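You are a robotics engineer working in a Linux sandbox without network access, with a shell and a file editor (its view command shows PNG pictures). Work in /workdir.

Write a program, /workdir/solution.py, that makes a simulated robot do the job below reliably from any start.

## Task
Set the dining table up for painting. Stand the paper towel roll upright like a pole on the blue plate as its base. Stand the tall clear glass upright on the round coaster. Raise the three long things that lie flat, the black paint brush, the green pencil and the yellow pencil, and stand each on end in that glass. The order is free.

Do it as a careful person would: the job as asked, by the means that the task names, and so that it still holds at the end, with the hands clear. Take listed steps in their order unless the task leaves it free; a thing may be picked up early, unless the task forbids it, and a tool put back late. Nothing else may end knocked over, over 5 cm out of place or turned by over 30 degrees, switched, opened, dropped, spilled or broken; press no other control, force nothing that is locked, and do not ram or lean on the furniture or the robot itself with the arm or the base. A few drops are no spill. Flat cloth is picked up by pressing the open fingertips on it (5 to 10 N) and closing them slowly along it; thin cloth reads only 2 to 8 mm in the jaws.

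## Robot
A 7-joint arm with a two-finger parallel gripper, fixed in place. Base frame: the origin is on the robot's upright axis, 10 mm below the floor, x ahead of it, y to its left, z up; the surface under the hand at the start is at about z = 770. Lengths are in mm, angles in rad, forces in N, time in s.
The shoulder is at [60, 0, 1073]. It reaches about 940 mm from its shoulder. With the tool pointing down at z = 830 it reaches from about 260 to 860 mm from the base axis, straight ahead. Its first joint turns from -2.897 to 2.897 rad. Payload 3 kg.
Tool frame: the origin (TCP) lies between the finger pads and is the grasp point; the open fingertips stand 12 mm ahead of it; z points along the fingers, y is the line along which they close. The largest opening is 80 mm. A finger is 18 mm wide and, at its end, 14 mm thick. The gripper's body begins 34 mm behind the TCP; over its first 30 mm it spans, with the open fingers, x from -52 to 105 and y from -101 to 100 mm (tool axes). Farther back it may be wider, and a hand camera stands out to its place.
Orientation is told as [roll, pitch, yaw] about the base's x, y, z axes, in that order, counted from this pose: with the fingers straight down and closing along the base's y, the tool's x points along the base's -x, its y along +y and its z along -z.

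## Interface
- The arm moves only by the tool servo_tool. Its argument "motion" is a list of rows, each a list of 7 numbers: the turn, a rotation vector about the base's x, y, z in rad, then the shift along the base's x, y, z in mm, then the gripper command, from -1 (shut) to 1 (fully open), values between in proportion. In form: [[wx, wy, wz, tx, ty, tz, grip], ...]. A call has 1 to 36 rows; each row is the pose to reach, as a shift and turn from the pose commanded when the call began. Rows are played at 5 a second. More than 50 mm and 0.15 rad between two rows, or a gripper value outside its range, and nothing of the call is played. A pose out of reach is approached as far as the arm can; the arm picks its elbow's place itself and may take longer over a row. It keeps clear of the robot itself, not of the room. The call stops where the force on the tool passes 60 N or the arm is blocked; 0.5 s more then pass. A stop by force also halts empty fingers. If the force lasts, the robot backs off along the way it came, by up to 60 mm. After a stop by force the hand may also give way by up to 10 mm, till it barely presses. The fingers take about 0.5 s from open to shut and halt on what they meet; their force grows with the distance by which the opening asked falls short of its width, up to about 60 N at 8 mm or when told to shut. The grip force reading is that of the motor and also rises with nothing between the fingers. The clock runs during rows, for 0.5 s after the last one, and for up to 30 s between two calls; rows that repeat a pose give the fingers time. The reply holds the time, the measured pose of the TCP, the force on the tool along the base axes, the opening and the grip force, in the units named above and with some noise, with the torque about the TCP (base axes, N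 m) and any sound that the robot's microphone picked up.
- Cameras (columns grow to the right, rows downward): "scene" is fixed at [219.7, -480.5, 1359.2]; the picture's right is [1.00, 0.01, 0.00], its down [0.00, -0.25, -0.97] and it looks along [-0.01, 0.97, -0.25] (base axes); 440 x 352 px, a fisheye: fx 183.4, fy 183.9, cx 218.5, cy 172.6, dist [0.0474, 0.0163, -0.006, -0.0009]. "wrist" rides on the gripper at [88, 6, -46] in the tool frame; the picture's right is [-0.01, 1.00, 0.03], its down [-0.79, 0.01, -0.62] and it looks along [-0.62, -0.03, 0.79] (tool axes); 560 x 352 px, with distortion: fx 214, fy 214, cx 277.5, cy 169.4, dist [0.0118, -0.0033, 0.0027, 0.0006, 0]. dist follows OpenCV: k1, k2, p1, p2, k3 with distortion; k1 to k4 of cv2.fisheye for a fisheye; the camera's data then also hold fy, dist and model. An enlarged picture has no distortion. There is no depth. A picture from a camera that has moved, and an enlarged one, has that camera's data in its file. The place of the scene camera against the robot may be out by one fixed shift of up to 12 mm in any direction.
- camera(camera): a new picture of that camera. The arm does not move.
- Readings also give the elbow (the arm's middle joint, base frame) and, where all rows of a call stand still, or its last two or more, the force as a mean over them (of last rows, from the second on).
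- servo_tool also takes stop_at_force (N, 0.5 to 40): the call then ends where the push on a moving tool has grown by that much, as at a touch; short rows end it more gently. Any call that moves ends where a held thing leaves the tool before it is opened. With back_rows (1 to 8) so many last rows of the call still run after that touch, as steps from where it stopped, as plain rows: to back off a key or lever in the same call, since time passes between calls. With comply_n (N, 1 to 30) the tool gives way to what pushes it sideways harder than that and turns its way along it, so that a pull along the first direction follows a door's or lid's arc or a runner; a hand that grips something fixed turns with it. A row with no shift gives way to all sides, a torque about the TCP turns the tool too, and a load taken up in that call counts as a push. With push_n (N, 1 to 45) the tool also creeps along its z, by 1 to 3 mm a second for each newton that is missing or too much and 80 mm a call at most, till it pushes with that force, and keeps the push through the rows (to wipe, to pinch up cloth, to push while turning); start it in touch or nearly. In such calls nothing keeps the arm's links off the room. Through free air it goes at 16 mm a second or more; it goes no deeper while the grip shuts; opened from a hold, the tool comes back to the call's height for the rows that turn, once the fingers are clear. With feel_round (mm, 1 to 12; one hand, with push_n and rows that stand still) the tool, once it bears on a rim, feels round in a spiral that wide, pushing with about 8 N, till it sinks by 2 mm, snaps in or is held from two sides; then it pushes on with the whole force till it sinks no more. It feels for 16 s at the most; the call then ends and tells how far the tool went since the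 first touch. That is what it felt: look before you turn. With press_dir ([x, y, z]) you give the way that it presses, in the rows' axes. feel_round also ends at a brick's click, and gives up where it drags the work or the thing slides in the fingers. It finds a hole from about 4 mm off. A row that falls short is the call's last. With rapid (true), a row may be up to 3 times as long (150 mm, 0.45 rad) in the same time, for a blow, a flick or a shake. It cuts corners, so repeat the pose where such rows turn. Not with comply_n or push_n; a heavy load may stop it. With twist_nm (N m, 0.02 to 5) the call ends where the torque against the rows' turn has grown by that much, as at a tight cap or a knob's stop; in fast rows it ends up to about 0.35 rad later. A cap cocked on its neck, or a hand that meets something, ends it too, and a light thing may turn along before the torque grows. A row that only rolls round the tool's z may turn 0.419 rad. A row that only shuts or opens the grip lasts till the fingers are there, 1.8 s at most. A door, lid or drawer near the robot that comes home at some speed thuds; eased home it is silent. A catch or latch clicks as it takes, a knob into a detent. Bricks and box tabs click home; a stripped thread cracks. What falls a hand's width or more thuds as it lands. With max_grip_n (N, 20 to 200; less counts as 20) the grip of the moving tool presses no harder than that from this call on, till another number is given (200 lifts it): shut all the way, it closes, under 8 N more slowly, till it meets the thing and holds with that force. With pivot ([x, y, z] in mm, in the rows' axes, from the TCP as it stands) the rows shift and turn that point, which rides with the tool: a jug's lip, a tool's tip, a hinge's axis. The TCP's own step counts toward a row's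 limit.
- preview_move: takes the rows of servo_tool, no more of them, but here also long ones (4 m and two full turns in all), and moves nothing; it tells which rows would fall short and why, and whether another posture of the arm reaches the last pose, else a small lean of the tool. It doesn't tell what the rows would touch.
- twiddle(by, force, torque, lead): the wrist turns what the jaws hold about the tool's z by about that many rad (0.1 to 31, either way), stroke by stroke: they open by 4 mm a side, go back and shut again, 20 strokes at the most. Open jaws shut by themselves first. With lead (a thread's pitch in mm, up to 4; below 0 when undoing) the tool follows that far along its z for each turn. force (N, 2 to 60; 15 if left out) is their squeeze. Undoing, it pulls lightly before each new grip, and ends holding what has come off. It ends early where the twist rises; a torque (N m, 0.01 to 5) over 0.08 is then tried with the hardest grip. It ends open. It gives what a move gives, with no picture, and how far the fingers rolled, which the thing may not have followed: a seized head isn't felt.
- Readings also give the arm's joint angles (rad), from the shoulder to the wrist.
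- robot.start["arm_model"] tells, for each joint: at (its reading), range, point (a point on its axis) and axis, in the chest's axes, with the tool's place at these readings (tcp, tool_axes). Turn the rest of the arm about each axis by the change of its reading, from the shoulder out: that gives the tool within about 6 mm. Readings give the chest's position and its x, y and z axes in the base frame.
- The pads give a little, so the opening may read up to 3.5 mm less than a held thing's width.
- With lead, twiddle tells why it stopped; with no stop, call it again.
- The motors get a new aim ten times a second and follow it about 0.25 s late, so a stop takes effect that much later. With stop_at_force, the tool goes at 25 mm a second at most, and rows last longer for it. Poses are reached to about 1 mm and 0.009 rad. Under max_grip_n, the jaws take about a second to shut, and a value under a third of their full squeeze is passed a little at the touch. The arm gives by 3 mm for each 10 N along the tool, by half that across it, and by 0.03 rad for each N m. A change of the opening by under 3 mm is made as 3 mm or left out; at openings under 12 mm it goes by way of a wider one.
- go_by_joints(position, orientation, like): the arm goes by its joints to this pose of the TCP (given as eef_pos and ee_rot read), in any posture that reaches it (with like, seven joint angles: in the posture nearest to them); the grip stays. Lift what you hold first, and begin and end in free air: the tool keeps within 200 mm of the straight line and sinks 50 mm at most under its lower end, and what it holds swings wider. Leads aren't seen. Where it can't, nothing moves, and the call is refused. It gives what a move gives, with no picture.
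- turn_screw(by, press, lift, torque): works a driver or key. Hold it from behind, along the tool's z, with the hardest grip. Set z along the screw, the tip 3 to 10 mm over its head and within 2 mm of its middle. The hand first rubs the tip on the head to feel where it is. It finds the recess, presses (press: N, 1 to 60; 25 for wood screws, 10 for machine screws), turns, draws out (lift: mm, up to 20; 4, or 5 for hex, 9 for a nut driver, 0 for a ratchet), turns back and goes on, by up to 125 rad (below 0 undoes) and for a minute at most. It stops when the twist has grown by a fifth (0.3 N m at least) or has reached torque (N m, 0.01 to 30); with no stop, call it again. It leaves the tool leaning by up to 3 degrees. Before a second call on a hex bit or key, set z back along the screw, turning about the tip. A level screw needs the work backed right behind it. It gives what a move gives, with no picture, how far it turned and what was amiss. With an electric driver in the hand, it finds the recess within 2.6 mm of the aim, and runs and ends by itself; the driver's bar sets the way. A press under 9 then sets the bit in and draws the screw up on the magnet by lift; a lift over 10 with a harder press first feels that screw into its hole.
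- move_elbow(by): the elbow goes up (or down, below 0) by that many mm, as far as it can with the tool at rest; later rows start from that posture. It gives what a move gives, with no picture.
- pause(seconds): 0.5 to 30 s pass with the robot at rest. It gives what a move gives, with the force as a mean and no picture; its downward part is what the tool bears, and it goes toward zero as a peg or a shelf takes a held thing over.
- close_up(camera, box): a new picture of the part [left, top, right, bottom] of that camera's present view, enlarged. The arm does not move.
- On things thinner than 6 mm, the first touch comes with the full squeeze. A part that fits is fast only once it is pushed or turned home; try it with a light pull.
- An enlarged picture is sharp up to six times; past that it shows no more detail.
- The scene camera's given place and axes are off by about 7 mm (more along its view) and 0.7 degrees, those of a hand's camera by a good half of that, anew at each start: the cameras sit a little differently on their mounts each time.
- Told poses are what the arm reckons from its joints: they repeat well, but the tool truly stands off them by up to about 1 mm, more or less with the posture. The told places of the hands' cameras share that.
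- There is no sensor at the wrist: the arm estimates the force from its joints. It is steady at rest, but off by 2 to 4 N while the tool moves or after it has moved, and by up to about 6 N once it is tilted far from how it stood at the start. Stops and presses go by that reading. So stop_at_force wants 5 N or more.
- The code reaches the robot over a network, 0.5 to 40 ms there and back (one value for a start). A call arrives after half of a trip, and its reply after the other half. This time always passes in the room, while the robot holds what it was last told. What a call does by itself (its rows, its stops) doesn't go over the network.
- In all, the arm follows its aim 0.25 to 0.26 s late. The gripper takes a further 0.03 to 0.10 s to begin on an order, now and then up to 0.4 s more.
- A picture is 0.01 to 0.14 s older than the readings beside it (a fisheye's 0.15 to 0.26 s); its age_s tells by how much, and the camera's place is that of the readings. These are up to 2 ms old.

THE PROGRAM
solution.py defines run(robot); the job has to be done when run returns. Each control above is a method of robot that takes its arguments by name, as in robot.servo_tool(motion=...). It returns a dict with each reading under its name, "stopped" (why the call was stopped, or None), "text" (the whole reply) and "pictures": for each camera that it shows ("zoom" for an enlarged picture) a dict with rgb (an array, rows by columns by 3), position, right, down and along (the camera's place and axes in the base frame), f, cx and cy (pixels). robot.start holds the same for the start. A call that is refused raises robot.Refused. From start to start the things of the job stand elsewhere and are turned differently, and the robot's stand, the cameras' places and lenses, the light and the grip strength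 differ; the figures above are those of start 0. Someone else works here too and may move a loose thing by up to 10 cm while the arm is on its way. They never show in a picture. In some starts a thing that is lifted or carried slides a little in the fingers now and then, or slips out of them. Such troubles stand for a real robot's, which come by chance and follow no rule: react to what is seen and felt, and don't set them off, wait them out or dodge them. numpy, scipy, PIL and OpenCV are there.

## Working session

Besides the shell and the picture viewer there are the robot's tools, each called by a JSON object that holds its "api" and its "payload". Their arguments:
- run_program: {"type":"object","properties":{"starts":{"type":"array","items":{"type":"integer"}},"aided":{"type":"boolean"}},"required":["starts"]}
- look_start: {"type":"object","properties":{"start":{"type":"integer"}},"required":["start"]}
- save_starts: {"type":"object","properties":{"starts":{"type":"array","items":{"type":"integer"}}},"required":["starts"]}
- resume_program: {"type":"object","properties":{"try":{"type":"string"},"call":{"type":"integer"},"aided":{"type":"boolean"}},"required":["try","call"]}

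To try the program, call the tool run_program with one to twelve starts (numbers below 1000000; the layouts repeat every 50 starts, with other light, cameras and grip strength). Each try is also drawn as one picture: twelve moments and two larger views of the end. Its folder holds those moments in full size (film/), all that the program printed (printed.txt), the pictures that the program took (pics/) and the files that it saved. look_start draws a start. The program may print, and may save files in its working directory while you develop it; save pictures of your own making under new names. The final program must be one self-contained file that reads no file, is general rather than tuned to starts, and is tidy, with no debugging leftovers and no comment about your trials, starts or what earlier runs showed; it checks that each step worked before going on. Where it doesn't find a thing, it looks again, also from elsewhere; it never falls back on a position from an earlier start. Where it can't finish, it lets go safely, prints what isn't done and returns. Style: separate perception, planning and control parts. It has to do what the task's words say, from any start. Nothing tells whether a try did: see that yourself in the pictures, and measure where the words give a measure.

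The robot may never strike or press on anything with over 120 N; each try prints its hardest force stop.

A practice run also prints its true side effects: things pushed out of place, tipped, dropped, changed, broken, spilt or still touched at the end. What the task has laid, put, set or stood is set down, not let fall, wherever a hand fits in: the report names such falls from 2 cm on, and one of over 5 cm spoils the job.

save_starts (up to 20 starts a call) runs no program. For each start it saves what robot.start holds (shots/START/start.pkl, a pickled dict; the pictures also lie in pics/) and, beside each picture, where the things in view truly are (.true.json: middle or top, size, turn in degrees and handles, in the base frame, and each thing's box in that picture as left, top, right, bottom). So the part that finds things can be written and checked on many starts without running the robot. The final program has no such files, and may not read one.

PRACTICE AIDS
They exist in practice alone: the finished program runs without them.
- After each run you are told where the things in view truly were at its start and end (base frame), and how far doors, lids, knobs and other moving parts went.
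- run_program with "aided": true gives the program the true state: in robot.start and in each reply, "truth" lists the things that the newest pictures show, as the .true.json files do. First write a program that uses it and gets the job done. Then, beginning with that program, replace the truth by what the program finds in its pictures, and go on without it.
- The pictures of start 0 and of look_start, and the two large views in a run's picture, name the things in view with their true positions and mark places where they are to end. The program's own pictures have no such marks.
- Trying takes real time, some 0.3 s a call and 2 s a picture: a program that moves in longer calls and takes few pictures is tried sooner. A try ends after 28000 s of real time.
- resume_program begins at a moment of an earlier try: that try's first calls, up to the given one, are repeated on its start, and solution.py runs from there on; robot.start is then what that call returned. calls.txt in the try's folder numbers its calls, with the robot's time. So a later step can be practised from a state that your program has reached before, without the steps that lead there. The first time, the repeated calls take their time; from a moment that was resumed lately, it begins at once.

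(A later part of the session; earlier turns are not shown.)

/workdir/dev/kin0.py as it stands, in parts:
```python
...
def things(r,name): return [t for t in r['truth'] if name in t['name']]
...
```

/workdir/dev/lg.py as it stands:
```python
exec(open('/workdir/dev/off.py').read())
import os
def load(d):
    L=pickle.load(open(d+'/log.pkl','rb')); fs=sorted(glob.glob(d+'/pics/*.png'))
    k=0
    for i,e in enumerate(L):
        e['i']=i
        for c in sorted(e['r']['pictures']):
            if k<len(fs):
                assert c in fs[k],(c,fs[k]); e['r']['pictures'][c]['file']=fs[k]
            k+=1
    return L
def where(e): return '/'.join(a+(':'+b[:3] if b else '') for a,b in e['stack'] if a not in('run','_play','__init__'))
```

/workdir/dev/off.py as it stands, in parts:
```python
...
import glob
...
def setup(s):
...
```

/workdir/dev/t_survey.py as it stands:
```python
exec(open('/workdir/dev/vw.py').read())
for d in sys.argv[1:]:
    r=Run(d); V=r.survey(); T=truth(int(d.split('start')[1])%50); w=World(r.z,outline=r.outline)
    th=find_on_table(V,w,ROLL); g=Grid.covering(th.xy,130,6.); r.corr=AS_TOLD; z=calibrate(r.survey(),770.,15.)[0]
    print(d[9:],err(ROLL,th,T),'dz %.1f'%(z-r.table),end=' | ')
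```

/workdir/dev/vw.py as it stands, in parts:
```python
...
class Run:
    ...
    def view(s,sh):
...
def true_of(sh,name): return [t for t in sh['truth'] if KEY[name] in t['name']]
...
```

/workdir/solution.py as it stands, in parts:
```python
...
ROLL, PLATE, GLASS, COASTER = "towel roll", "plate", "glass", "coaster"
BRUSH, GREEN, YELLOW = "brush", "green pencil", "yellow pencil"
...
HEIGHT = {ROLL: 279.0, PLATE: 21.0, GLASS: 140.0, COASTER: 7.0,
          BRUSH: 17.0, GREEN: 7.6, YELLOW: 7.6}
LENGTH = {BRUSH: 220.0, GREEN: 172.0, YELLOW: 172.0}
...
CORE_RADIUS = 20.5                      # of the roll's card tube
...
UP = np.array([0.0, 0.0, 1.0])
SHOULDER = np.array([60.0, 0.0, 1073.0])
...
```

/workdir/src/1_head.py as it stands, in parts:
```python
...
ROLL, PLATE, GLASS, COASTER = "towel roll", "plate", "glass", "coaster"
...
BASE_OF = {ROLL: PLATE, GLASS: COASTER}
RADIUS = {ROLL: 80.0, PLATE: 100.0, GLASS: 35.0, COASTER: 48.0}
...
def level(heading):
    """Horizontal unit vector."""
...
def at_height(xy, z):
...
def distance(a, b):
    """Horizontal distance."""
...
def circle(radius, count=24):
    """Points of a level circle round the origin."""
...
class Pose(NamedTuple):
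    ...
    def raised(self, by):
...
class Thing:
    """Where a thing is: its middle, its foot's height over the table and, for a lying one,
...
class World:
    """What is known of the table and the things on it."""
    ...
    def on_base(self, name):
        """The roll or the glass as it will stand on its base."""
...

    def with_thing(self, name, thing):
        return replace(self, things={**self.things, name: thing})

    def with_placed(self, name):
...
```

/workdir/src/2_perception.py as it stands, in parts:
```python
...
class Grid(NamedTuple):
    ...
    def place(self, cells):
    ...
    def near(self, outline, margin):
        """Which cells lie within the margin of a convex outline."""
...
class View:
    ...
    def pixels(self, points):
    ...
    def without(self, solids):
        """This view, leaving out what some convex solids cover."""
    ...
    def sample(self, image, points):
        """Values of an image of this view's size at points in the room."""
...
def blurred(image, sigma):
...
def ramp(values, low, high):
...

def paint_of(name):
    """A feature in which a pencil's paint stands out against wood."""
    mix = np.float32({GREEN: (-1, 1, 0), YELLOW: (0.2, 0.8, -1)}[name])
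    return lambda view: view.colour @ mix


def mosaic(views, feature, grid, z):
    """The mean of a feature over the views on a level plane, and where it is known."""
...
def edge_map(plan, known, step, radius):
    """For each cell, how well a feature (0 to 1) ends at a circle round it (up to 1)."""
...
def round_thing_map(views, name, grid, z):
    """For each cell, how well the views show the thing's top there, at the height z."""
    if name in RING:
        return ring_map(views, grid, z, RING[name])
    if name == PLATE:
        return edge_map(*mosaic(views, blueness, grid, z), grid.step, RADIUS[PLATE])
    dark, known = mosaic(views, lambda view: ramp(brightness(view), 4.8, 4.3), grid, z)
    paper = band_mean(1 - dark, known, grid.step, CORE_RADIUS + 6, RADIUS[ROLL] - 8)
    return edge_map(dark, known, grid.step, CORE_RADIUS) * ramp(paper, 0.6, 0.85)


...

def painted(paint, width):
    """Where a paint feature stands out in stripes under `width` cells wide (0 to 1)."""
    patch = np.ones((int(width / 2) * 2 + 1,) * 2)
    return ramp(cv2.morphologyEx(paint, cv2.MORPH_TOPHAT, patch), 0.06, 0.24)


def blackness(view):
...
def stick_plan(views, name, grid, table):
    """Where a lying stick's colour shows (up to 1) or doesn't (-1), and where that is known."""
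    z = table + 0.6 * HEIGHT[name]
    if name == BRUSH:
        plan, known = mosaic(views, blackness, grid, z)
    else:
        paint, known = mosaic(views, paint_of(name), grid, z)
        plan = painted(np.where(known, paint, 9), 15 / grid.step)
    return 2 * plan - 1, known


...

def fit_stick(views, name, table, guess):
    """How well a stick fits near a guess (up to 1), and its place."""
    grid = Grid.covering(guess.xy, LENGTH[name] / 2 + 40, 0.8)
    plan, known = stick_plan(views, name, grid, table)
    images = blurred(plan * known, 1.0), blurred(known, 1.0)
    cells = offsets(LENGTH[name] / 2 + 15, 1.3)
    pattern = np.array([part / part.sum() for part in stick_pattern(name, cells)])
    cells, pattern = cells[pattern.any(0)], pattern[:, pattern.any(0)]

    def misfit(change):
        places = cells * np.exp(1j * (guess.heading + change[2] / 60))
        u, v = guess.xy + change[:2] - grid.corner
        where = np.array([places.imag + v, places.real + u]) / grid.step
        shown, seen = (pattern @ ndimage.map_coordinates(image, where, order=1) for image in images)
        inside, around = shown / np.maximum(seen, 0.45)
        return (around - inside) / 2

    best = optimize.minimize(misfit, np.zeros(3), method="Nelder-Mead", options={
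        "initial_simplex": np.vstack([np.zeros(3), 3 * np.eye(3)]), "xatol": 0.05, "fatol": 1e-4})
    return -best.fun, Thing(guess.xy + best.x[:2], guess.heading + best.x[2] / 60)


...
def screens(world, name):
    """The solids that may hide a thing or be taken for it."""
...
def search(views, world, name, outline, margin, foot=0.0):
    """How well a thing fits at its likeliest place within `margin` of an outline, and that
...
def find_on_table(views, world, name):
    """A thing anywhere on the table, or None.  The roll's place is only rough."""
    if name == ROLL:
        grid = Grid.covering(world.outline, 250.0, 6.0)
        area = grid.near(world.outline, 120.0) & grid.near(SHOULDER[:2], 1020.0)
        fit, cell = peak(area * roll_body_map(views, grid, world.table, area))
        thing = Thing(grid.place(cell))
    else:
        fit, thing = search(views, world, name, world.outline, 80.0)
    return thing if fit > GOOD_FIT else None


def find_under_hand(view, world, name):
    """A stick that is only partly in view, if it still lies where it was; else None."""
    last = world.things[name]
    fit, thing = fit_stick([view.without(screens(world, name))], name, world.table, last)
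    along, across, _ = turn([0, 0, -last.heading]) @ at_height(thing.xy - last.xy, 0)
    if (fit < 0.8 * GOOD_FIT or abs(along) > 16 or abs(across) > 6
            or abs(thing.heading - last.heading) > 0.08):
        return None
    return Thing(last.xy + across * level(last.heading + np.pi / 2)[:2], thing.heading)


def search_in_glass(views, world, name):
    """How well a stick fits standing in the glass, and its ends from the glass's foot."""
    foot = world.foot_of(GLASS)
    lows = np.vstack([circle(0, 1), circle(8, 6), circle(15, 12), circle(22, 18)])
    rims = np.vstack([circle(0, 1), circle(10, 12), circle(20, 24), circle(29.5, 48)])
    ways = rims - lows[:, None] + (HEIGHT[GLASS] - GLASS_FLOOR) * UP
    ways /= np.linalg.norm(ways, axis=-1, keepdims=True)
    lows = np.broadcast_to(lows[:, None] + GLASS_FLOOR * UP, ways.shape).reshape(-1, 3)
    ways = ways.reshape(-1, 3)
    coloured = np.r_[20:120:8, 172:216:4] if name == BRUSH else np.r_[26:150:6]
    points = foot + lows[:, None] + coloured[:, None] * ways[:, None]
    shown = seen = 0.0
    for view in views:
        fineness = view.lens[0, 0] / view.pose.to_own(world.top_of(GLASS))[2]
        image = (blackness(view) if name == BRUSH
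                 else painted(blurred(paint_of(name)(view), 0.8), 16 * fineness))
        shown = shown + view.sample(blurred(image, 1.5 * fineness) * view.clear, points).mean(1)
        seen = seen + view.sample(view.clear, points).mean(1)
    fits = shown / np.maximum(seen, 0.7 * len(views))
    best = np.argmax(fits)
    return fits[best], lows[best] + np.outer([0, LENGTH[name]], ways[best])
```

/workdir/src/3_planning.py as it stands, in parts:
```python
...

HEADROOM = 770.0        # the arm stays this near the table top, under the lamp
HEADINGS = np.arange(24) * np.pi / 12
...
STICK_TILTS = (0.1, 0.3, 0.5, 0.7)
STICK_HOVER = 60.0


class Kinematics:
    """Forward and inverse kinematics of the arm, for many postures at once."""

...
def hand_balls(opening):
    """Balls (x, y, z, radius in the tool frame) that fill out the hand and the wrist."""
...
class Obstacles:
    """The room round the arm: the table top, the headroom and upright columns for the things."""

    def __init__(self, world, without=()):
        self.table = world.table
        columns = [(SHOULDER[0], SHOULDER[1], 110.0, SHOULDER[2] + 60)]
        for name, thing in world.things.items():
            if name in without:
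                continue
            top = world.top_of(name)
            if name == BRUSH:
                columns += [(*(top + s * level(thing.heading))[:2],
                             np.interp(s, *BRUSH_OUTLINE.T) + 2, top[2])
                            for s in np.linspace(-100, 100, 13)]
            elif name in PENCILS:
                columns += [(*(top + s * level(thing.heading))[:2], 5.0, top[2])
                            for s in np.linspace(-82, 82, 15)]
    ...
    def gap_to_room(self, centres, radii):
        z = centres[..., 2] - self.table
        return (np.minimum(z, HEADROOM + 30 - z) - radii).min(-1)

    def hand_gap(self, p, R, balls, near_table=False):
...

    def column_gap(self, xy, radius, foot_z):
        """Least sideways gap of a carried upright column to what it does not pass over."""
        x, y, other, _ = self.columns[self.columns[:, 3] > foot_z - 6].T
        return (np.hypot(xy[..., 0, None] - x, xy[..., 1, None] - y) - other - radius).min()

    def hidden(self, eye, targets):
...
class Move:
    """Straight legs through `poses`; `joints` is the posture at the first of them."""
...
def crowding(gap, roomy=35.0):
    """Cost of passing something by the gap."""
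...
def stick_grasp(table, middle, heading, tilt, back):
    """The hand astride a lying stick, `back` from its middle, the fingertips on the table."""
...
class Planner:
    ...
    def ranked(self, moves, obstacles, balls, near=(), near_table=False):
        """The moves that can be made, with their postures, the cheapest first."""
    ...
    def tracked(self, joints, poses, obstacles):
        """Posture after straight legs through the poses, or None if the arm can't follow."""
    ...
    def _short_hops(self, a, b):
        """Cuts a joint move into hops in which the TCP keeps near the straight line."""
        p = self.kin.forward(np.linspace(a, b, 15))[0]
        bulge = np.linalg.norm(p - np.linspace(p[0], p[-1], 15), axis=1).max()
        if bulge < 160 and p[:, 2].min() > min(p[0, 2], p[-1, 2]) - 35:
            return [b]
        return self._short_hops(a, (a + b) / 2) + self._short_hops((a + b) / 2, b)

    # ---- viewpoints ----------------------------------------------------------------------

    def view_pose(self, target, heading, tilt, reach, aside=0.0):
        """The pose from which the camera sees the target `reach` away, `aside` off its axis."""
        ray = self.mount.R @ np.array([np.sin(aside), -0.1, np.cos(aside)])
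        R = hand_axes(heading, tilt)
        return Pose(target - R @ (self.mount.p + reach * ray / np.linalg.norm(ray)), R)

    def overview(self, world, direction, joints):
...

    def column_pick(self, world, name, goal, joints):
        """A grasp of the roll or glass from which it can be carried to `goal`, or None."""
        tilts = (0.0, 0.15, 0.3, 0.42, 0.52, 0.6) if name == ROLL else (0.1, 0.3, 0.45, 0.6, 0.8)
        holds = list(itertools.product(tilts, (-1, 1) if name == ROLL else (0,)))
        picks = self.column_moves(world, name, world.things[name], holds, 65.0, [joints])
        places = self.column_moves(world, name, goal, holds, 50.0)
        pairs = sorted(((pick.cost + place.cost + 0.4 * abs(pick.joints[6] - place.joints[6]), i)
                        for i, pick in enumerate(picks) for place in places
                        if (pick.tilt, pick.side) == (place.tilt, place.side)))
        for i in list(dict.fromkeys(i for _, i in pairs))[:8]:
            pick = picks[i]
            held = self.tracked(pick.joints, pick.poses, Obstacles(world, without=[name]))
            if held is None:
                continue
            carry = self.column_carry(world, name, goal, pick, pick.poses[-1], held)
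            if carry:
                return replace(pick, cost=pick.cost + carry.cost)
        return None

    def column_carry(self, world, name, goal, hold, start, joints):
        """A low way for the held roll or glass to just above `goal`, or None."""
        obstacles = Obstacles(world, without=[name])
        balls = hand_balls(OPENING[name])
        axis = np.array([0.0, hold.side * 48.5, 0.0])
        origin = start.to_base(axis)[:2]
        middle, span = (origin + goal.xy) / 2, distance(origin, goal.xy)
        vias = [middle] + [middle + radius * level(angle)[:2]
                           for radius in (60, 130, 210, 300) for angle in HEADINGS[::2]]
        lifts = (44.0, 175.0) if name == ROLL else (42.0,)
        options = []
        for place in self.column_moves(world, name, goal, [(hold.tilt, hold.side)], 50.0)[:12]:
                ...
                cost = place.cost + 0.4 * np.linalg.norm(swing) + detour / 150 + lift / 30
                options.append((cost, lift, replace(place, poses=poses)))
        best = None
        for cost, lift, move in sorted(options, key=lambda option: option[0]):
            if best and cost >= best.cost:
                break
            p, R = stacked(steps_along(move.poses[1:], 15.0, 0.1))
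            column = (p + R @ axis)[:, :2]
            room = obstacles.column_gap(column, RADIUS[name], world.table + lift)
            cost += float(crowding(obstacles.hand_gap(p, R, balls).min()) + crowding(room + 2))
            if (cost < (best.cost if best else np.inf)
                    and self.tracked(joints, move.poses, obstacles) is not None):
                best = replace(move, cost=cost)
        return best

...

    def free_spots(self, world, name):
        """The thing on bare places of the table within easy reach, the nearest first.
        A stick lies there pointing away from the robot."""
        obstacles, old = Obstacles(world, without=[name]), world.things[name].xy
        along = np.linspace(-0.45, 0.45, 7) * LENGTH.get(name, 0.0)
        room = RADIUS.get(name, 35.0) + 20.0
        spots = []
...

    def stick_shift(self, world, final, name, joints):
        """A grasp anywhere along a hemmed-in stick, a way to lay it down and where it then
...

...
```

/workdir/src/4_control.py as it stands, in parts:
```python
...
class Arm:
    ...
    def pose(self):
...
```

```bash
cd /workdir && export OMP_NUM_THREADS=1 OPENBLAS_NUM_THREADS=1 && python - <<'E'
p='src/2_perception.py'; s=open(p).read()
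def rep(a,b):
    global s
    assert s.count(a)==1,(s.count(a),a); s=s.replace(a,b)
rep('''        area = grid.near(world.outline, 120.0) & grid.near(SHOULDER[:2], 1020.0)
''','''        places = grid.place(np.dstack(np.meshgrid(*map(range, grid.size))))
        area = (grid.near(world.outline, 120.0)
                & (np.linalg.norm(places - SHOULDER[:2], axis=-1) < 1020.0))
''')
rep('''def fit_stick(views, name, table, guess):
    """How well a stick fits near a guess (up to 1), and its place."""''','''def fit_stick(views, name, table, guess, share=0.9):
    """How well a stick fits near a guess (up to 1), and its place.  The fit fades where less
    than that share of the stick is in view."""''')
rep('''        inside, around = shown / np.maximum(seen, 0.45)
        return (around - inside) / 2
''','''        inside, around = shown / np.maximum(seen, share)
        return (around - inside) / 2 - min(inside, 0.0)
''')
rep('''    fit, thing = fit_stick([view.without(screens(world, name))], name, world.table, last)
''','''    fit, thing = fit_stick([view.without(screens(world, name))], name, world.table, last, 0.45)
''')
rep('abs(along) > 16','abs(along) > 25')
rep('''    return edge_map(dark, known, grid.step, CORE_RADIUS) * ramp(paper, 0.6, 0.85)
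''','''    return edge_map(dark, known, grid.step, CORE_RADIUS) ** 1.4 * ramp(paper, 0.6, 0.85)
''')
open(p,'w').write(s)
E
(python dev/t_survey.py runs/013_* runs/011_start36 runs/012_* > /tmp/a.txt 2>&1 &) ; python dev/t_local.py; cat /tmp/a.txt
```

```text
plate 0.84 1.4 (0.00) | 0.89 1.1 (0.00) | 0.81 0.7 (0.00) | 0.86 1.0 (0.00) | 0.80 0.3 (0.00) | 0.87 1.3 (0.00) | 0.86 1.1 (0.00) | 0.91 3.2 (0.04) | 0.89 0.9 (0.00) | 0.81 1.0 (0.00)
plate-held 0.00 30.9 | 0.91 1.4 | 0.84 1.1 | 0.92 1.8 | 0.92 1.9 | 0.00 82.7 | 0.00 108.3 | 0.90 0.7 | 0.92 2.1 | 0.00 120.7
plate-after 0.00 76.5 | 0.89 1.8 | 0.88 2.9 | 0.85 1.5 | 0.90 3.1 | 0.00 99.8 | 0.00 33.8 | 0.86 3.0 | 0.88 3.0 | 0.00 58.5
roll 0.63 1.6 (0.01) | 0.66 0.5 (0.08) | 0.66 0.6 (0.41) | 0.66 0.5 (0.21) | 0.64 0.5 (0.28) | 0.71 1.6 (0.20) | 0.66 0.6 (0.25) | 0.66 0.7 (0.01) | 0.66 0.7 (0.25) | 0.64 0.7 (0.16)
roll-hover 0.85 2.6 | 0.84 1.1 | 0.81 1.1 | 0.84 0.7 | 0.80 1.3 | 0.86 1.0 | 0.81 1.1 | 0.80 0.3 | 0.85 0.6 | 0.77 2.2
roll-held 0.48 99.6 | 0.79 9.0 | 0.58 12.1 | 0.29 47.4 | 0.24 10.4 | 0.81 10.6 | 0.55 9.2 | 0.36 57.1 | 0.19 54.9 | 0.41 7.9
coa 0.75 2.1 (0.27) | 0.66 0.7 (0.28) | 0.69 1.9 (0.30) | 0.81 1.3 (0.31) | 0.76 0.3 (0.26) | 0.85 1.0 (0.42) | 0.74 1.4 (0.32) | 0.77 0.5 (0.31) | 0.79 0.7 (0.41) | 0.66 0.7 (0.23)
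coa-held 0.45 2.5 | 0.41 1.0 | 0.38 8.8 | 0.72 0.7 | 0.45 0.4 | 0.44 0.6 | 0.33 1.1 | 0.40 123.4 | 0.30 0.8 | 0.41 0.6
coa-after 0.26 2.6 | 0.27 1.0 | 0.26 7.8 | 0.40 119.0 | 0.27 7.3 | 0.31 1.1 | 0.25 72.9 | 0.26 8.0 | 0.25 1.0 | 0.24 42.7
coa-under 0.30 119.1 | 0.26 95.0 | 0.26 116.8 | 0.31 47.6 | 0.25 90.6 | 0.27 119.6 | 0.26 7.5 | 0.33 89.6 | 0.26 3.3 | 0.24 9.3
gla 0.87 2.3 (0.29) | 0.94 0.6 (0.59) | 0.95 0.8 (0.36) | 0.92 0.5 (0.31) | 0.87 1.0 (0.28) | 0.91 1.5 (0.33) | 0.91 0.6 (0.30) | 0.92 0.5 (0.28) | 0.93 0.7 (0.34) | 0.94 0.0 (0.42)
gla-hover 0.92 1.4 | 0.91 1.2 | 0.91 0.2 | 0.90 0.4 | 0.93 0.4 | 0.93 1.1 | 0.91 1.1 | 0.90 0.6 | 0.86 0.7 | 0.93 0.3
gla-held 0.76 1.5 | 0.67 0.4 | 0.70 1.1 | 0.89 0.4 | 0.61 0.7 | 0.65 1.2 | 0.65 0.3 | 0.77 0.7 | 0.70 1.2 | 0.73 0.4
gla-2p 0.83 2.3 | 0.87 0.6 | 0.89 1.4 | 0.85 0.9 | 0.84 0.7 | 0.85 0.9 | 0.84 0.5 | 0.67 0.7 | 0.85 0.6 | 0.83 0.9
gla-full 0.74 2.2 | 0.68 1.1 | 0.62 0.9 | 0.79 0.1 | 0.78 0.5 | 0.86 0.3 | 0.79 0.2 | 0.80 0.6 | 0.77 0.5 | 0.81 0.8
gre 0.87 -2/-0.5/0.1 (0.24) | 0.89 1/0.1/0.1 (0.27) | 0.82 1/0.2/-0.5 (0.27) | 0.88 -1/0.2/0.3 (0.27) | 0.87 -2/0.7/0.2 (0.27) | 0.89 -0/-2.0/-0.1 (0.24) | 0.86 1/0.5/0.1 (0.27) | 0.89 -0/0.3/0.1 (0.44) | 0.90 1/-0.6/-0.4 (0.27) | 0.86 1/-0.6/0.1 (0.27)
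gre-hover 0.80 -2/-0.6/0.1 | 0.87 8/0.4/0.1 | 0.80 4/-0.4/-0.6 | 0.63 -12/-0.1/0.2 | 0.75 -11/0.2/0.4 | 0.74 -11/-1.7/-0.1 | 0.77 -9/0.2/0.2 | 0.80 -9/0.3/0.1 | 0.70 9/-0.0/-0.5 | 0.88 6/-0.5/0.1
gre-held 0.57 -34/-0.2/-0.4 | 0.48 -21/0.5/0.2 | 0.48 20/-0.3/-0.1 | 0.34 -53/0.1/-0.1 | 0.40 -42/0.1/0.3 | 0.46 -22/-1.2/-0.1 | 0.40 -15/0.3/-0.4 | 0.52 -26/0.5/-0.3 | 0.43 41/0.3/-0.0 | 0.53 29/-0.4/0.4
yel 0.93 1/1.0/0.7 (0.47) | 0.92 3/-0.3/0.3 (0.27) | 0.71 0/-0.2/1.3 (0.27) | 0.89 3/1.3/-0.5 (0.27) | 0.90 1/0.9/0.2 (0.45) | 0.82 4/1.1/-0.2 (0.38) | 0.69 2/-0.5/0.2 (0.42) | 0.87 3/0.9/0.4 (0.37) | 0.56 0/1.4/-1.4 (0.39) | 0.87 2/0.0/-0.0 (0.49)
yel-hover 0.87 8/1.2/0.7 | 0.88 8/-0.1/0.3 | 0.82 5/-1.1/-0.1 | 0.72 9/0.8/-0.4 | 0.80 19/0.3/0.2 | 0.74 4/0.1/-0.4 | 0.73 4/-0.5/-0.1 | 0.76 11/0.1/0.5 | 0.65 3/0.4/0.6 | 0.85 7/0.4/-0.3
yel-held 0.49 34/1.2/0.2 | 0.50 -3/0.1/0.2 | 0.50 19/-0.8/0.3 | 0.38 -18/0.9/-0.2 | 0.42 39/0.3/0.0 | 0.46 -29/0.1/-0.3 | 0.34 34/-0.2/0.1 | 0.50 30/-0.1/0.2 | 0.40 -24/-0.1/0.1 | 0.52 31/-0.4/-0.2
bru 0.74 1/-0.8/0.1 (0.27) | 0.85 -1/-0.4/-0.1 (0.39) | 0.80 0/-0.8/0.5 (0.28) | 0.89 -2/0.4/0.3 (0.31) | 0.82 -0/-0.5/0.0 (0.19) | 0.76 -2/-0.4/-0.6 (0.30) | 0.80 0/0.3/-0.1 (0.37) | 0.72 -1/-0.5/0.2 (0.27) | 0.87 -1/-0.2/0.3 (0.26) | 0.87 -1/-1.1/0.2 (0.21)
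bru-hover 0.64 -1/-0.3/0.1 | 0.57 -3/-0.2/-0.1 | 0.63 1/-0.1/0.4 | 0.66 -2/-0.2/0.3 | 0.53 -4/0.4/-0.1 | 0.64 -3/0.5/-0.9 | 0.73 0/0.0/-0.1 | 0.66 -4/-0.1/0.3 | 0.54 -3/-0.5/0.4 | 0.61 -4/-0.5/0.2
bru-held 0.38 -1/-0.0/-0.8 | 0.30 4/-77.6/-64.5 | 0.27 3/-0.5/-0.1 | 0.32 -0/-0.7/-0.3 | 0.33 14/-71.9/-68.9 | 0.33 -2/0.4/-0.4 | 0.40 0/-0.2/0.6 | 0.38 -7/0.4/-0.0 | 0.33 -0/-0.4/-0.0 | 0.35 -7/-0.1/-0.0
```

```bash
cd /workdir && export OMP_NUM_THREADS=1 OPENBLAS_NUM_THREADS=1 && cat /tmp/a.txt; cat > /tmp/y.py <<'E'
exec(open('/workdir/dev/vw.py').read())
def column(foot,r,h): return np.vstack([foot+circle(r),foot+circle(r)+h*UP])
ims=[]
for d in sorted(glob.glob('runs/013_*'))+['runs/011_start36']:
    if d.endswith('t10'): continue
    r=Run(d); n=YELLOW
    sh=[s for s in r.shots if s['where']=='stick:yel/locate:yel/shot'][-1]; v=r.view(sh); T=true_of(sh,n)
    t=min(T,key=lambda t:distance(t['centre'],v.pose.p)); c=np.array(t['centre'])
    for u in true_of(sh,ROLL): v=v.without([column(np.array(u['centre'])-139.5*UP,83,279)])
    f,th=search([v],World(r.z),n,c[None,:2]+5,130)
    h=level(np.radians(t['yaw']))*LENGTH.get(n,0)/2
    v2=v.without([np.vstack([column(at_height(c+e*h,r.z),9,HEIGHT[n]) for e in (-1,1)])]); f2,t2=search([v2],World(r.z),n,c[None,:2],250)
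    im=v.bgr.copy()
    for a,col in ((th,(0,255,0)),(t2,(0,0,255))):
        for s in (-1,1):
            P=v.pixels([at_height(a.xy,r.z+4)+e*86*level(a.heading)+s*12*level(a.heading+np.pi/2) for e in(-1,1)]).astype(int); cv2.line(im,tuple(P[0]),tuple(P[1]),col,1)
    im=cv2.resize(im,(380,340)); cv2.putText(im,'%s %.2f %.2f'%(d[9:],f,f2),(5,20),0,.6,(255,255,255),2); ims.append(im)
cv2.imwrite('v/y.png',np.vstack([np.hstack(ims[:5]),np.hstack(ims[5:])]))
E
python /tmp/y.py
```

```text
(no output)
```

View /workdir/v/y.png

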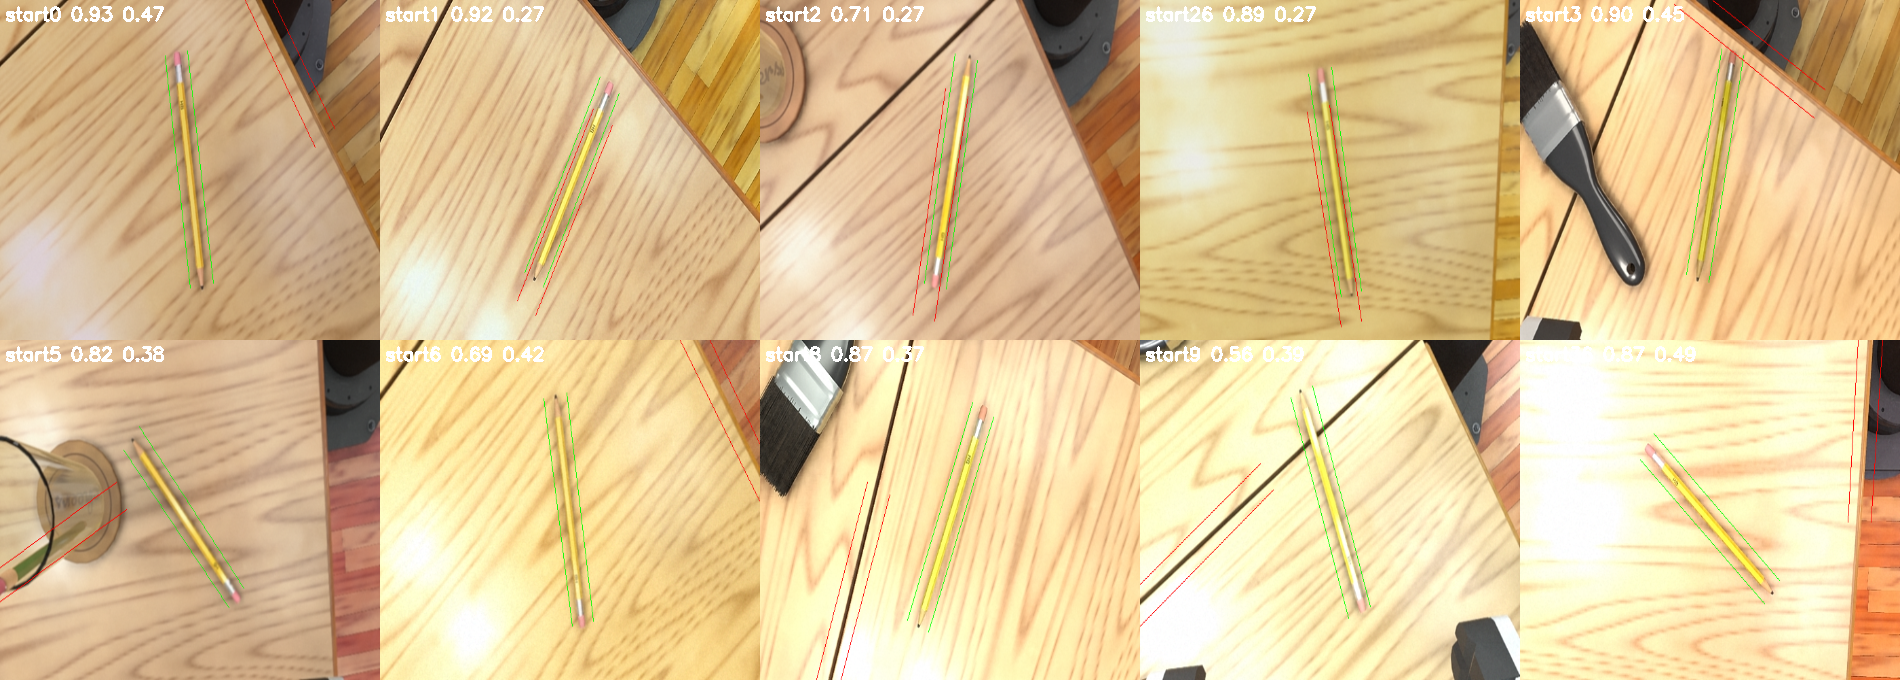

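```bash
cd /workdir && export OMP_NUM_THREADS=1 OPENBLAS_NUM_THREADS=1 && cat /tmp/a.txt; cat > /tmp/y.py <<'E'
exec(open('/workdir/dev/vw.py').read())
def column(foot,r,h): return np.vstack([foot+circle(r),foot+circle(r)+h*UP])
cases=[]
for d in sorted(glob.glob('runs/013_*'))+['runs/011_start36']:
    if d.endswith('t10'): continue
    r=Run(d); n=YELLOW
    sh=[s for s in r.shots if s['where']=='stick:yel/locate:yel/shot'][-1]; v=r.view(sh); T=true_of(sh,n)
    t=min(T,key=lambda t:distance(t['centre'],v.pose.p)); c=np.array(t['centre'])
    for u in true_of(sh,ROLL): v=v.without([column(np.array(u['centre'])-139.5*UP,83,279)])
    h=level(np.radians(t['yaw']))*LENGTH.get(n,0)/2
    v2=v.without([np.vstack([column(at_height(c+e*h,r.z),9,HEIGHT[n]) for e in (-1,1)])])
    sh=[s for s in r.shots if s['where']=='stick:gre/locate:gre/shot'][-1]; v3=r.view(sh).without([np.vstack([column(at_height(c+e*h,r.z),9,HEIGHT[n]) for e in (-1,1)])])
    c3=np.array(min(true_of(sh,n),key=lambda t:distance(t['centre'],v3.pose.p))['centre'])
    cases.append((r,v,v2,c,v3,c3))
for mix in ((.2,.8,-1),(0,1.4,-1),(.3,1.1,-1),(.4,1.3,-1),(0,1.8,-1),(.5,1.6,-1)):
    paint_of=lambda name:(lambda view:view.colour@np.float32(mix))
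    o=np.array([(search([v],World(r.z),YELLOW,c[None,:2]+5,130)[0],search([v2],World(r.z),YELLOW,c[None,:2],250)[0],search([v3],World(r.z),YELLOW,c3[None,:2],60)[0]) for r,v,v2,c,v3,c3 in cases])
    print(mix,*np.round(o.T,2),sep='\n   ')
E
python /tmp/y.py;cat /tmp/a.txt
```

```text
(0.2, 0.8, -1)
   [0.93 0.92 0.71 0.89 0.9  0.82 0.69 0.87 0.56 0.87]
   [0.47 0.27 0.27 0.27 0.45 0.38 0.42 0.37 0.39 0.49]
   [ 0.49  0.79 -0.18 -0.75 -0.58  0.74 -0.46 -0.46 -0.87  0.49]
(0, 1.4, -1)
   [0.92 0.91 0.85 0.93 0.91 0.87 0.85 0.87 0.63 0.89]
   [0.27 0.27 0.26 0.28 0.25 0.27 0.27 0.27 0.27 0.27]
   [ 0.52  0.88  0.54 -0.64 -0.77  0.83  0.24 -0.51 -0.93  0.61]
(0.3, 1.1, -1)
   [0.93 0.91 0.82 0.93 0.92 0.87 0.82 0.88 0.6  0.89]
   [0.27 0.27 0.27 0.28 0.21 0.27 0.33 0.27 0.27 0.27]
   [-0.17  0.28 -0.35  0.22 -0.95  0.57  0.24 -0.82 -0.93 -0.9 ]
(0.4, 1.3, -1)
   [0.85 0.86 0.82 0.91 0.89 0.8  0.87 0.87 0.66 0.88]
   [0.27 0.27 0.07 0.28 0.51 0.26 0.27 0.27 0.27 0.27]
   [-0.33 -0.41  0.13  0.21 -0.89  0.09  0.24 -0.71 -0.82 -0.9 ]
(0, 1.8, -1)
   [0.81 0.82 0.77 0.86 0.85 0.77 0.88 0.84 0.68 0.85]
   [0.25 0.35 0.17 0.27 0.52 0.05 0.27 0.24 0.26 0.27]
   [ 0.64  0.74  0.67  0.16 -0.42  0.68  0.24 -0.43 -0.37  0.47]
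(0.5, 1.6, -1)
   [0.76 0.79 0.73 0.81 0.83 0.73 0.85 0.82 0.68 0.84]
   [0.34 0.51 0.2  0.27 0.54 0.32 0.26 0.36 0.26 0.27]
   [ 0.08 -0.2   0.49 -0.7  -0.32 -0.2  -0.2  -0.17 -0.04 -0.52]
start0 1.6 dz -2.3 | start1 5.0 dz 0.7 | start10 14.6 dz -0.1 | start2 3.5 dz 0.1 | start26 1.7 dz 1.3 | start3 2.3 dz 3.2 | start5 8.2 dz 1.7 | start6 16.9 dz -1.2 | start8 16.1 dz 3.4 | start9 12.4 dz 1.0 | start36 42.3 dz -0.5 | start0 1.9 dz -0.7 | start1 6.6 dz 1.2 | start12 29.8 dz 3.3 | start2 3.6 dz 3.8 | start27 3.4 dz 1.7 | start3 6.7 dz -3.3 | start34 2.7 dz -6.4 | start42 3.2 dz 5.0 | start5 2.4 dz -6.1 | start6 17.8 dz -1.0 | start8 15.4 dz 2.1 | start9 22.6 dz -2.1 | 
```

```bash
cd /workdir && export OMP_NUM_THREADS=1 OPENBLAS_NUM_THREADS=1 && cat > /tmp/y2.py <<'E'
exec(open('/workdir/dev/vw.py').read())
for d in sorted(glob.glob('runs/013_*'))+['runs/011_start36']:
    if d.endswith('t10'): continue
    r=Run(d); o=[]
    for k in ('gre','yel'):
        sh=[s for s in r.shots if s['where']==f'stick:{k}/locate:{k}/shot'][-1]; v=r.view(sh)
        t=min(true_of(sh,GREEN),key=lambda t:distance(t['centre'],v.pose.p)); c=np.array(t['centre']); h=np.radians(t['yaw'])
        P=c+np.outer(np.arange(-55,55),level(h)); n=level(h+np.pi/2)
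        f=lambda P:np.array([np.median(v.sample(v.colour[...,i],P)) for i in range(3)])
        on=f(np.vstack([P+s*n for s in(-1.5,0,1.5)])); off=f(np.vstack([P+10*n,P-10*n])); o+=[np.round(on-off,2)]
    print(d[9:],*o,np.round(off,2))
E
python /tmp/y2.py
```

```text
start0 [-0.82 -0.13 -0.51] [ 0.17  0.21 -0.24] [5.34 5.15 4.88]
start1 [-0.87 -0.18 -0.55] [ 0.15  0.27 -0.2 ] [5.43 5.28 5.03]
start2 [-0.34  0.08 -0.  ] [ 0.21  0.28 -0.5 ] [5.38 5.2  5.  ]
start26 [-0.93 -0.32 -0.46] [ 0.14  0.22 -0.17] [5.37 5.22 4.81]
start3 [-0.66 -0.25 -0.19] [-0.06  0.07 -0.67] [5.52 5.32 5.02]
start5 [-0.74 -0.4  -0.69] [ 0.27  0.3  -0.18] [5.29 5.12 4.9 ]
start6 [-0.42 -0.1   0.02] [ 0.03  0.09 -0.13] [5.54 5.39 4.99]
start8 [-0.84 -0.2  -0.31] [ 0.    0.16 -0.39] [5.58 5.42 5.15]
start9 [-0.55 -0.09 -0.06] [ 0.01  0.09 -0.27] [5.58 5.5  5.25]
start36 [-0.84 -0.26 -0.54] [ 0.    0.13 -0.69] [5.59 5.45 5.2 ]
```

```bash
cd /workdir && export OMP_NUM_THREADS=1 OPENBLAS_NUM_THREADS=1 && python - <<'E'
p='src/2_perception.py'; s=open(p).read()
def rep(a,b):
    global s
    assert s.count(a)==1,(s.count(a),a); s=s.replace(a,b)
rep('''def paint_of(name):
    """A feature in which a pencil's paint stands out against wood."""
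    mix = np.float32({GREEN: (-1, 1, 0), YELLOW: (0.2, 0.8, -1)}[name])
    return lambda view: view.colour @ mix
''','''def paints_of(name):
    """Two features; only this pencil's paint stands out against wood in both."""
    mixes = {GREEN: [(-1, 1, 0), (-1, 0.4, 0)], YELLOW: [(0, 1.4, -1), (1, 0.4, -1)]}[name]
    return [lambda view, mix=mix: view.colour @ mix for mix in np.float32(mixes)]
''')
rep('''def painted(paint, width):
    """Where a paint feature stands out in stripes under `width` cells wide (0 to 1)."""
    patch = np.ones((int(width / 2) * 2 + 1,) * 2)
    return ramp(cv2.morphologyEx(paint, cv2.MORPH_TOPHAT, patch), 0.06, 0.24)
''','''def painted(paints, width):
    """Where all paint features stand out in stripes under `width` cells wide (0 to 1)."""
    patch = np.ones((int(width / 2) * 2 + 1,) * 2)
    stripes = [cv2.morphologyEx(paint, cv2.MORPH_TOPHAT, patch) for paint in paints]
    return ramp(np.min(stripes, 0), 0.06, 0.24)
''')
rep('''        paint, known = mosaic(views, paint_of(name), grid, z)
        plan = painted(np.where(known, paint, 9), 15 / grid.step)
''','''        paints, (known, _) = zip(*(mosaic(views, paint, grid, z) for paint in paints_of(name)))
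        plan = painted(np.where(known, paints, 9), 15 / grid.step)
''')
rep('''        image = (blackness(view) if name == BRUSH
                 else painted(blurred(paint_of(name)(view), 0.8), 16 * fineness))
''','''        image = (blackness(view) if name == BRUSH else
                 painted([blurred(paint(view), 0.8) for paint in paints_of(name)], 16 * fineness))
''')
open(p,'w').write(s)
E
cat > /tmp/y.py <<'E'
exec(open('/workdir/dev/vw.py').read())
def column(foot,r,h): return np.vstack([foot+circle(r),foot+circle(r)+h*UP])
out=[]
for d in sorted(glob.glob('runs/013_*'))+['runs/011_start36']:
    if d.endswith('t10'): continue
    r=Run(d); o=[]
    for k,n,m in (('gre',GREEN,YELLOW),('yel',YELLOW,GREEN)):
        sh=[s for s in r.shots if s['where']==f'stick:{k}/locate:{k}/shot'][-1]; v=r.view(sh); T=sorted(true_of(sh,n),key=lambda t:distance(t['centre'],v.pose.p))
        for u in true_of(sh,ROLL): v=v.without([column(np.array(u['centre'])-139.5*UP,83,279)])
        hide=lambda t:np.vstack([column(at_height(t['centre']+e*86*level(np.radians(t['yaw'])),r.z),9,8) for e in (-1,1)])
        v=v.without([hide(t) for t in T[1:]]); c=np.array(T[0]['centre'])[None,:2]; W=World(r.z)
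        o+=[search([v],W,n,c+5,130)[0],search([v.without([hide(T[0])])],W,n,c,250)[0],search([v],W,m,c,60)[0]]
    out.append(o)
print(np.round(np.array(out).T,2))
E
python /tmp/y.py
```

```text
[[ 0.87  0.92  0.75  0.92  0.9   0.92  0.82  0.91  0.93  0.92]
 [ 0.25  0.27  0.27  0.27  0.25  0.24  0.27  0.27  0.28  0.27]
 [ 0.24 -0.95 -0.84  0.21 -0.96 -0.88  0.21 -0.84 -0.94 -0.92]
 [ 0.93  0.92  0.73  0.93  0.93  0.86  0.74  0.89  0.59  0.9 ]
 [ 0.27  0.27  0.27  0.28  0.18  0.27  0.27  0.27  0.27  0.27]
 [-0.94 -0.93 -0.97 -0.97 -0.72  0.13 -0.97 -0.81 -0.99 -0.9 ]]
```

```bash
cd /workdir && export OMP_NUM_THREADS=1 OPENBLAS_NUM_THREADS=1 && python - <<'E'
p='src/3_planning.py'; s=open(p).read()
def rep(a,b):
    global s
    assert s.count(a)==1,(s.count(a),a); s=s.replace(a,b)
rep('''STICK_HOVER = 60.0
''','''STICK_HOVER = 60.0
# The more the hand leans, the less deep it can grip the roll or glass.
FIRM_TILTS = {ROLL: (0.0, 0.15, 0.3, 0.42), GLASS: (0.1, 0.3, 0.45, 0.6)}
SHALLOW_TILTS = {ROLL: (0.52, 0.6), GLASS: (0.8,)}
''')
rep('''    """The room round the arm: the table top, the headroom and upright columns for the things."""

    def __init__(self, world, without=()):
        self.table = world.table
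''','''    """The room round the arm: the table top, the headroom and upright columns for the things.
    A tall thing that has not been found yet may stand anywhere."""

    def __init__(self, world, without=()):
        self.ceiling = world.table + HEADROOM
        self.floor = world.table + max(HEIGHT[name] * (name not in world.things)
                                       for name in (ROLL, GLASS))
''')
rep('HEADROOM = 770.0','HEADROOM = 800.0')
rep('''        z = centres[..., 2] - self.table
        return (np.minimum(z, HEADROOM + 30 - z) - radii).min(-1)
''','''        z = centres[..., 2]
        return (np.minimum(z - self.floor, self.ceiling - z) - radii).min(-1)
''')
rep('''    def column_gap(self, xy, radius, foot_z):
        """Least sideways gap of a carried upright column to what it does not pass over."""
        x, y, other, _ = self.columns[self.columns[:, 3] > foot_z - 6].T
        return (np.hypot(xy[..., 0, None] - x, xy[..., 1, None] - y) - other - radius).min()
''','''    def column_gaps(self, places, radius, foot_z):
        """Sideways gaps of an upright column at some places to what it does not pass over."""
        x, y, other, _ = self.columns[self.columns[:, 3] > foot_z - 6].T
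        return (np.hypot(places[:, :1] - x, places[:, 1:] - y) - other - radius).min(1)
''')
rep('''    def column_pick(self, world, name, goal, joints):
        """A grasp of the roll or glass from which it can be carried to `goal`, or None."""
        tilts = (0.0, 0.15, 0.3, 0.42, 0.52, 0.6) if name == ROLL else (0.1, 0.3, 0.45, 0.6, 0.8)
''','''    def column_step(self, world, name, joints):
        """A grasp of the roll or glass and where to carry it, or None.  If it stands partly
        on its base or can't be gripped firmly where it is, it is set on a bare place first."""
        goal, firm = world.on_base(name), FIRM_TILTS[name]
        pick = not world.overlaps_base(name) and self.column_pick(world, name, goal, firm, joints)
        if pick:
            return pick, goal
        for spot in self.free_spots(world, name)[:24:3]:
            if self.column_pick(world.with_thing(name, spot), name, goal, firm, joints):
                pick = self.column_pick(world, name, spot, firm + SHALLOW_TILTS[name], joints)
                if pick:
                    return pick, spot
        pick = self.column_pick(world, name, goal, firm + SHALLOW_TILTS[name], joints)
        return pick and (pick, goal)

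    def column_pick(self, world, name, goal, tilts, joints):
        """A grasp of the roll or glass from which it can be carried to `goal`, or None."""
''')
rep('''        """A low way for the held roll or glass to just above `goal`, or None."""
        obstacles = Obstacles(world, without=[name])
''','''        """A low way for the held roll or glass to just above `goal`, if it can be over bare
        table; or None."""
        obstacles = Obstacles(world, without=[name])
        clutter = Obstacles(world, without=[name, BASE_OF[name]])
''')
rep('''            room = obstacles.column_gap(column, RADIUS[name], world.table + lift)
            cost += float(crowding(obstacles.hand_gap(p, R, balls).min()) + crowding(room + 2))
''','''            room = obstacles.column_gaps(column, RADIUS[name], world.table + lift).min()
            cost += float(crowding(obstacles.hand_gap(p, R, balls).min()) + crowding(room + 2))
            cost += 0.1 * (clutter.column_gaps(column, RADIUS[name], world.table) < 0).sum()
''')
a=s.index('    def free_spots(self'); b=s.index('    def stick_shift(')
s=s[:a]+s[b:]
rep('''    # ---- viewpoints ----''','''    # ---- bare places ---------------------------------------------------------------------

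    def _bare_places(self, world, obstacles, room, length=0.0):
        """Places within easy reach that have `room` round a line pointing away from the robot."""
        along = np.linspace(-0.45, 0.45, 7) * length
        for out, angle in itertools.product(range(420, 790, 60), np.linspace(-2.6, 2.6, 53)):
            covered = SHOULDER[:2] + np.outer(out + along, level(angle)[:2])
            if (min(map(world.inside_table, covered)) > room
                    and obstacles.column_gaps(covered, room, world.table).min() > 0):
                yield Thing(covered.mean(0), angle)

    def free_spots(self, world, name):
        """The thing on bare places of the table, the nearest first."""
        spots = self._bare_places(world, Obstacles(world, without=[name]),
                                  RADIUS.get(name, 35.0) + 20.0, LENGTH.get(name, 0.0))
        return sorted(spots, key=lambda spot: distance(spot.xy, world.things[name].xy))

    def table_touches(self, world, joints):
        """Ways to set the fingertips on the bare table, well away from all things."""
        obstacles = Obstacles(world)
        moves = []
        for spot in self._bare_places(world, obstacles, 50.0):
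            touch = stick_grasp(world.table, spot.xy, spot.heading + np.pi, 0.1, 0.0)
            room = obstacles.column_gaps(spot.xy[None], 0.0, world.table)[0]
            moves.append(Move([touch.raised(STICK_HOVER), touch],
                              abs(distance(spot.xy, SHOULDER) - 540) / 200 - min(room, 160) / 50))
        return self.ranked(moves, obstacles, hand_balls(80), [joints], near_table=True)

    # ---- viewpoints ----''')
open(p,'w').write(s)
p='src/1_head.py'; s=open(p).read()
rep('''    def with_thing(self''','''    def off_base(self, name):
        return distance(self.things[name].xy, self.things[BASE_OF[name]].xy)

    def overlaps_base(self, name):
        return self.off_base(name) < RADIUS[name] + RADIUS[BASE_OF[name]] - 5

    def with_thing(self''')
open(p,'w').write(s)
E
cat >> dev/off.py <<'E'
def outline_of(w):
    return cv2.convexHull(np.array([t.xy+110*level(a)[:2] for t in w.things.values() for a in HEADINGS],np.float32))
E
cat > dev/t_plan.py <<'E'
exec(open('/workdir/dev/off.py').read())
for s in map(int,sys.argv[1:]):
    st,P,w,q=setup(s); t=time.time(); w.outline=outline_of(w)
    def f(w,n):
        r=P.column_step(w,n,q)
        if not r: return '   ---     '
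        m,g=r; c=P.column_carry(w,n,g,m,m.poses[-1],P.tracked(m.joints,m.poses,Obstacles(w,[n])))
        return '%4.1f/%.2f%s%s'%(m.cost,m.tilt,' ' if g.foot else 'V','H' if c.poses[1].p[2]-c.poses[0].p[2]>100 else ' ')
    wr=w.with_placed(ROLL); wg=w.with_placed(GLASS)
    print('%2d'%s,'RG',f(w,ROLL),f(wr,GLASS),'GR',f(w,GLASS),f(wg,ROLL),'r',*[int(distance(w.things[n].xy,SHOULDER)) for n in (ROLL,PLATE,GLASS,COASTER)],'%.0fs'%(time.time()-t),flush=True)
E
python dev/t_plan.py $(seq 0 24) > /tmp/a.txt 2>&1 & python dev/t_plan.py $(seq 25 49) > /tmp/b.txt 2>&1; wait; cat /tmp/a.txt /tmp/b.txt
```

```text
 0 RG  4.5/0.52V   3.8/0.30   GR  3.8/0.30    4.5/0.52V  r 879 512 839 612 3s
 1 RG  2.8/0.15    2.7/0.30   GR  8.4/0.80V   2.8/0.15   r 743 796 723 539 2s
 2 RG  3.2/0.30    4.4/0.45   GR  5.2/0.45    3.2/0.30   r 828 806 872 565 4s
 3 RG  3.1/0.15    2.7/0.30   GR  2.7/0.30    3.1/0.15   r 791 800 703 540 1s
 4 RG  3.3/0.30    2.6/0.30   GR  2.7/0.30    3.4/0.30   r 828 680 682 601 2s
 5 RG  4.5/0.52V   2.8/0.30   GR  2.8/0.30    4.5/0.52V  r 884 629 781 625 2s
 6 RG  4.3/0.52V   2.6/0.30   GR  2.6/0.30    4.3/0.52V  r 876 687 640 741 2s
 7 RG  3.0/0.15    2.8/0.30   GR  2.8/0.30    3.0/0.15   r 807 630 711 462 1s
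 8 RG  3.3/0.30    4.8/0.60   GR  4.8/0.60    3.3/0.30   r 792 841 878 509 2s
 9 RG  3.0/0.15    2.6/0.30   GR  2.6/0.30    3.0/0.15   r 783 610 681 681 2s
10 RG  3.2/0.15    3.7/0.30   GR  3.7/0.30    3.2/0.15   r 804 614 827 490 1s
11 RG  2.7/0.15    3.3/0.30   GR  3.3/0.30    2.7/0.15   r 779 706 826 561 1s
12 RG  4.3/0.52V   2.7/0.30   GR  2.7/0.30    4.3/0.52V  r 879 697 689 529 2s
13 RG  4.2/0.42    3.4/0.45   GR  3.4/0.45    4.2/0.42   r 869 667 851 781 1s
14 RG  2.7/0.15    3.7/0.45   GR    ---       2.7/0.15   r 734 787 856 570 4s
15 RG  3.9/0.42    3.1/0.30   GR  4.1/0.30    3.9/0.42   r 860 723 785 547 2s
16 RG  2.8/0.15    3.4/0.30   GR  3.4/0.45    2.8/0.15   r 738 767 844 707 1s
17 RG  3.0/0.15    2.9/0.30   GR  2.9/0.30    3.0/0.15   r 806 768 783 678 1s
18 RG  2.9/0.15    2.7/0.30   GR  2.9/0.30    2.9/0.15   r 790 647 714 578 1s
19 RG  3.2/0.30    2.8/0.30   GR  2.9/0.30    3.2/0.30   r 817 821 750 589 1s
20 RG  4.1/0.42    3.2/0.30   GR  3.2/0.30    4.1/0.42   r 849 551 800 630 1s
21 RG  3.2/0.30    2.6/0.30   GR  2.6/0.30    3.2/0.30   r 824 780 694 604 1s
22 RG  4.2/0.42    2.6/0.30   GR  2.8/0.30    4.3/0.42   r 853 590 696 584 2s
23 RG  3.2/0.30    3.1/0.30   GR  3.3/0.30    3.2/0.30   r 802 826 811 611 1s
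24 RG  3.9/0.42    4.0/0.45   GR  4.0/0.45    3.9/0.42   r 863 739 862 643 1s
25 RG  2.6/0.15    3.7/0.30   GR  5.7/0.60    2.6/0.15   r 737 651 830 467 2s
26 RG  2.7/0.15    4.6/0.45   GR  4.8/0.45    2.7/0.15   r 747 628 862 421 4s
27 RG  3.6/0.30    3.8/0.45   GR  3.9/0.45    3.6/0.30   r 838 615 864 832 1s
28 RG  3.1/0.15    2.5/0.30   GR  2.5/0.30    3.1/0.15   r 811 673 601 528 2s
29 RG  4.3/0.52V   2.5/0.30   GR  2.5/0.30    4.3/0.52V  r 878 780 614 554 3s
30 RG  4.1/0.30    3.2/0.30   GR  3.2/0.30    4.1/0.30   r 846 570 784 521 2s
31 RG  3.5/0.30    2.7/0.30   GR  3.4/0.45    3.5/0.30   r 830 637 678 439 1s
32 RG  3.6/0.30    3.7/0.30   GR  3.7/0.30    3.6/0.30   r 828 592 837 515 1s
33 RG  3.0/0.15    2.6/0.30   GR  3.5/0.30    3.0/0.15   r 814 729 703 639 1s
34 RG  3.3/0.30    4.1/0.45   GR  3.8/0.45    3.3/0.30   r 764 828 857 561 1s
35 RG  3.1/0.30    2.6/0.30   GR  3.1/0.30    3.1/0.30   r 782 821 678 706 1s
36 RG  3.9/0.42    3.3/0.30   GR  3.3/0.30    3.9/0.42   r 859 794 798 624 1s
37 RG  3.8/0.42    2.5/0.30   GR  2.6/0.30    3.8/0.42   r 852 676 676 616 1s
38 RG  2.9/0.15    2.6/0.30   GR  2.6/0.30    2.9/0.15   r 788 598 719 697 1s
39 RG  3.1/0.15    3.5/0.30   GR  3.5/0.30    3.1/0.15   r 815 798 822 634 1s
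40 RG  2.9/0.15    4.4/0.45   GR  6.6/0.60    2.9/0.15   r 672 801 869 539 2s
41 RG  2.9/0.15    3.0/0.30   GR  3.0/0.30    2.9/0.15   r 798 662 758 476 1s
42 RG  3.2/0.15    3.5/0.30   GR  3.5/0.30    3.2/0.15   r 819 710 708 352 1s
43 RG  3.0/0.15    2.8/0.30   GR  2.8/0.30    3.0/0.15   r 808 672 730 522 1s
44 RG  5.5/0.30    2.7/0.30   GR  3.4/0.30    6.1/0.30   r 830 512 703 670 8s
45 RG  2.6/0.15    3.5/0.30   GR  4.6/0.30    2.6/0.15   r 688 729 782 469 3s
46 RG  3.1/0.30    3.3/0.30   GR  3.5/0.45    3.1/0.30   r 757 817 821 581 1s
47 RG  3.4/0.15    2.6/0.30   GR  2.9/0.30    3.6/0.15   r 804 567 709 598 2s
48 RG  3.2/0.30    3.7/0.30   GR  4.1/0.30    3.2/0.30   r 823 766 836 548 1s
49 RG  3.4/0.30    2.8/0.30   GR  2.8/0.30    3.4/0.30   r 830 825 632 408 1s
```

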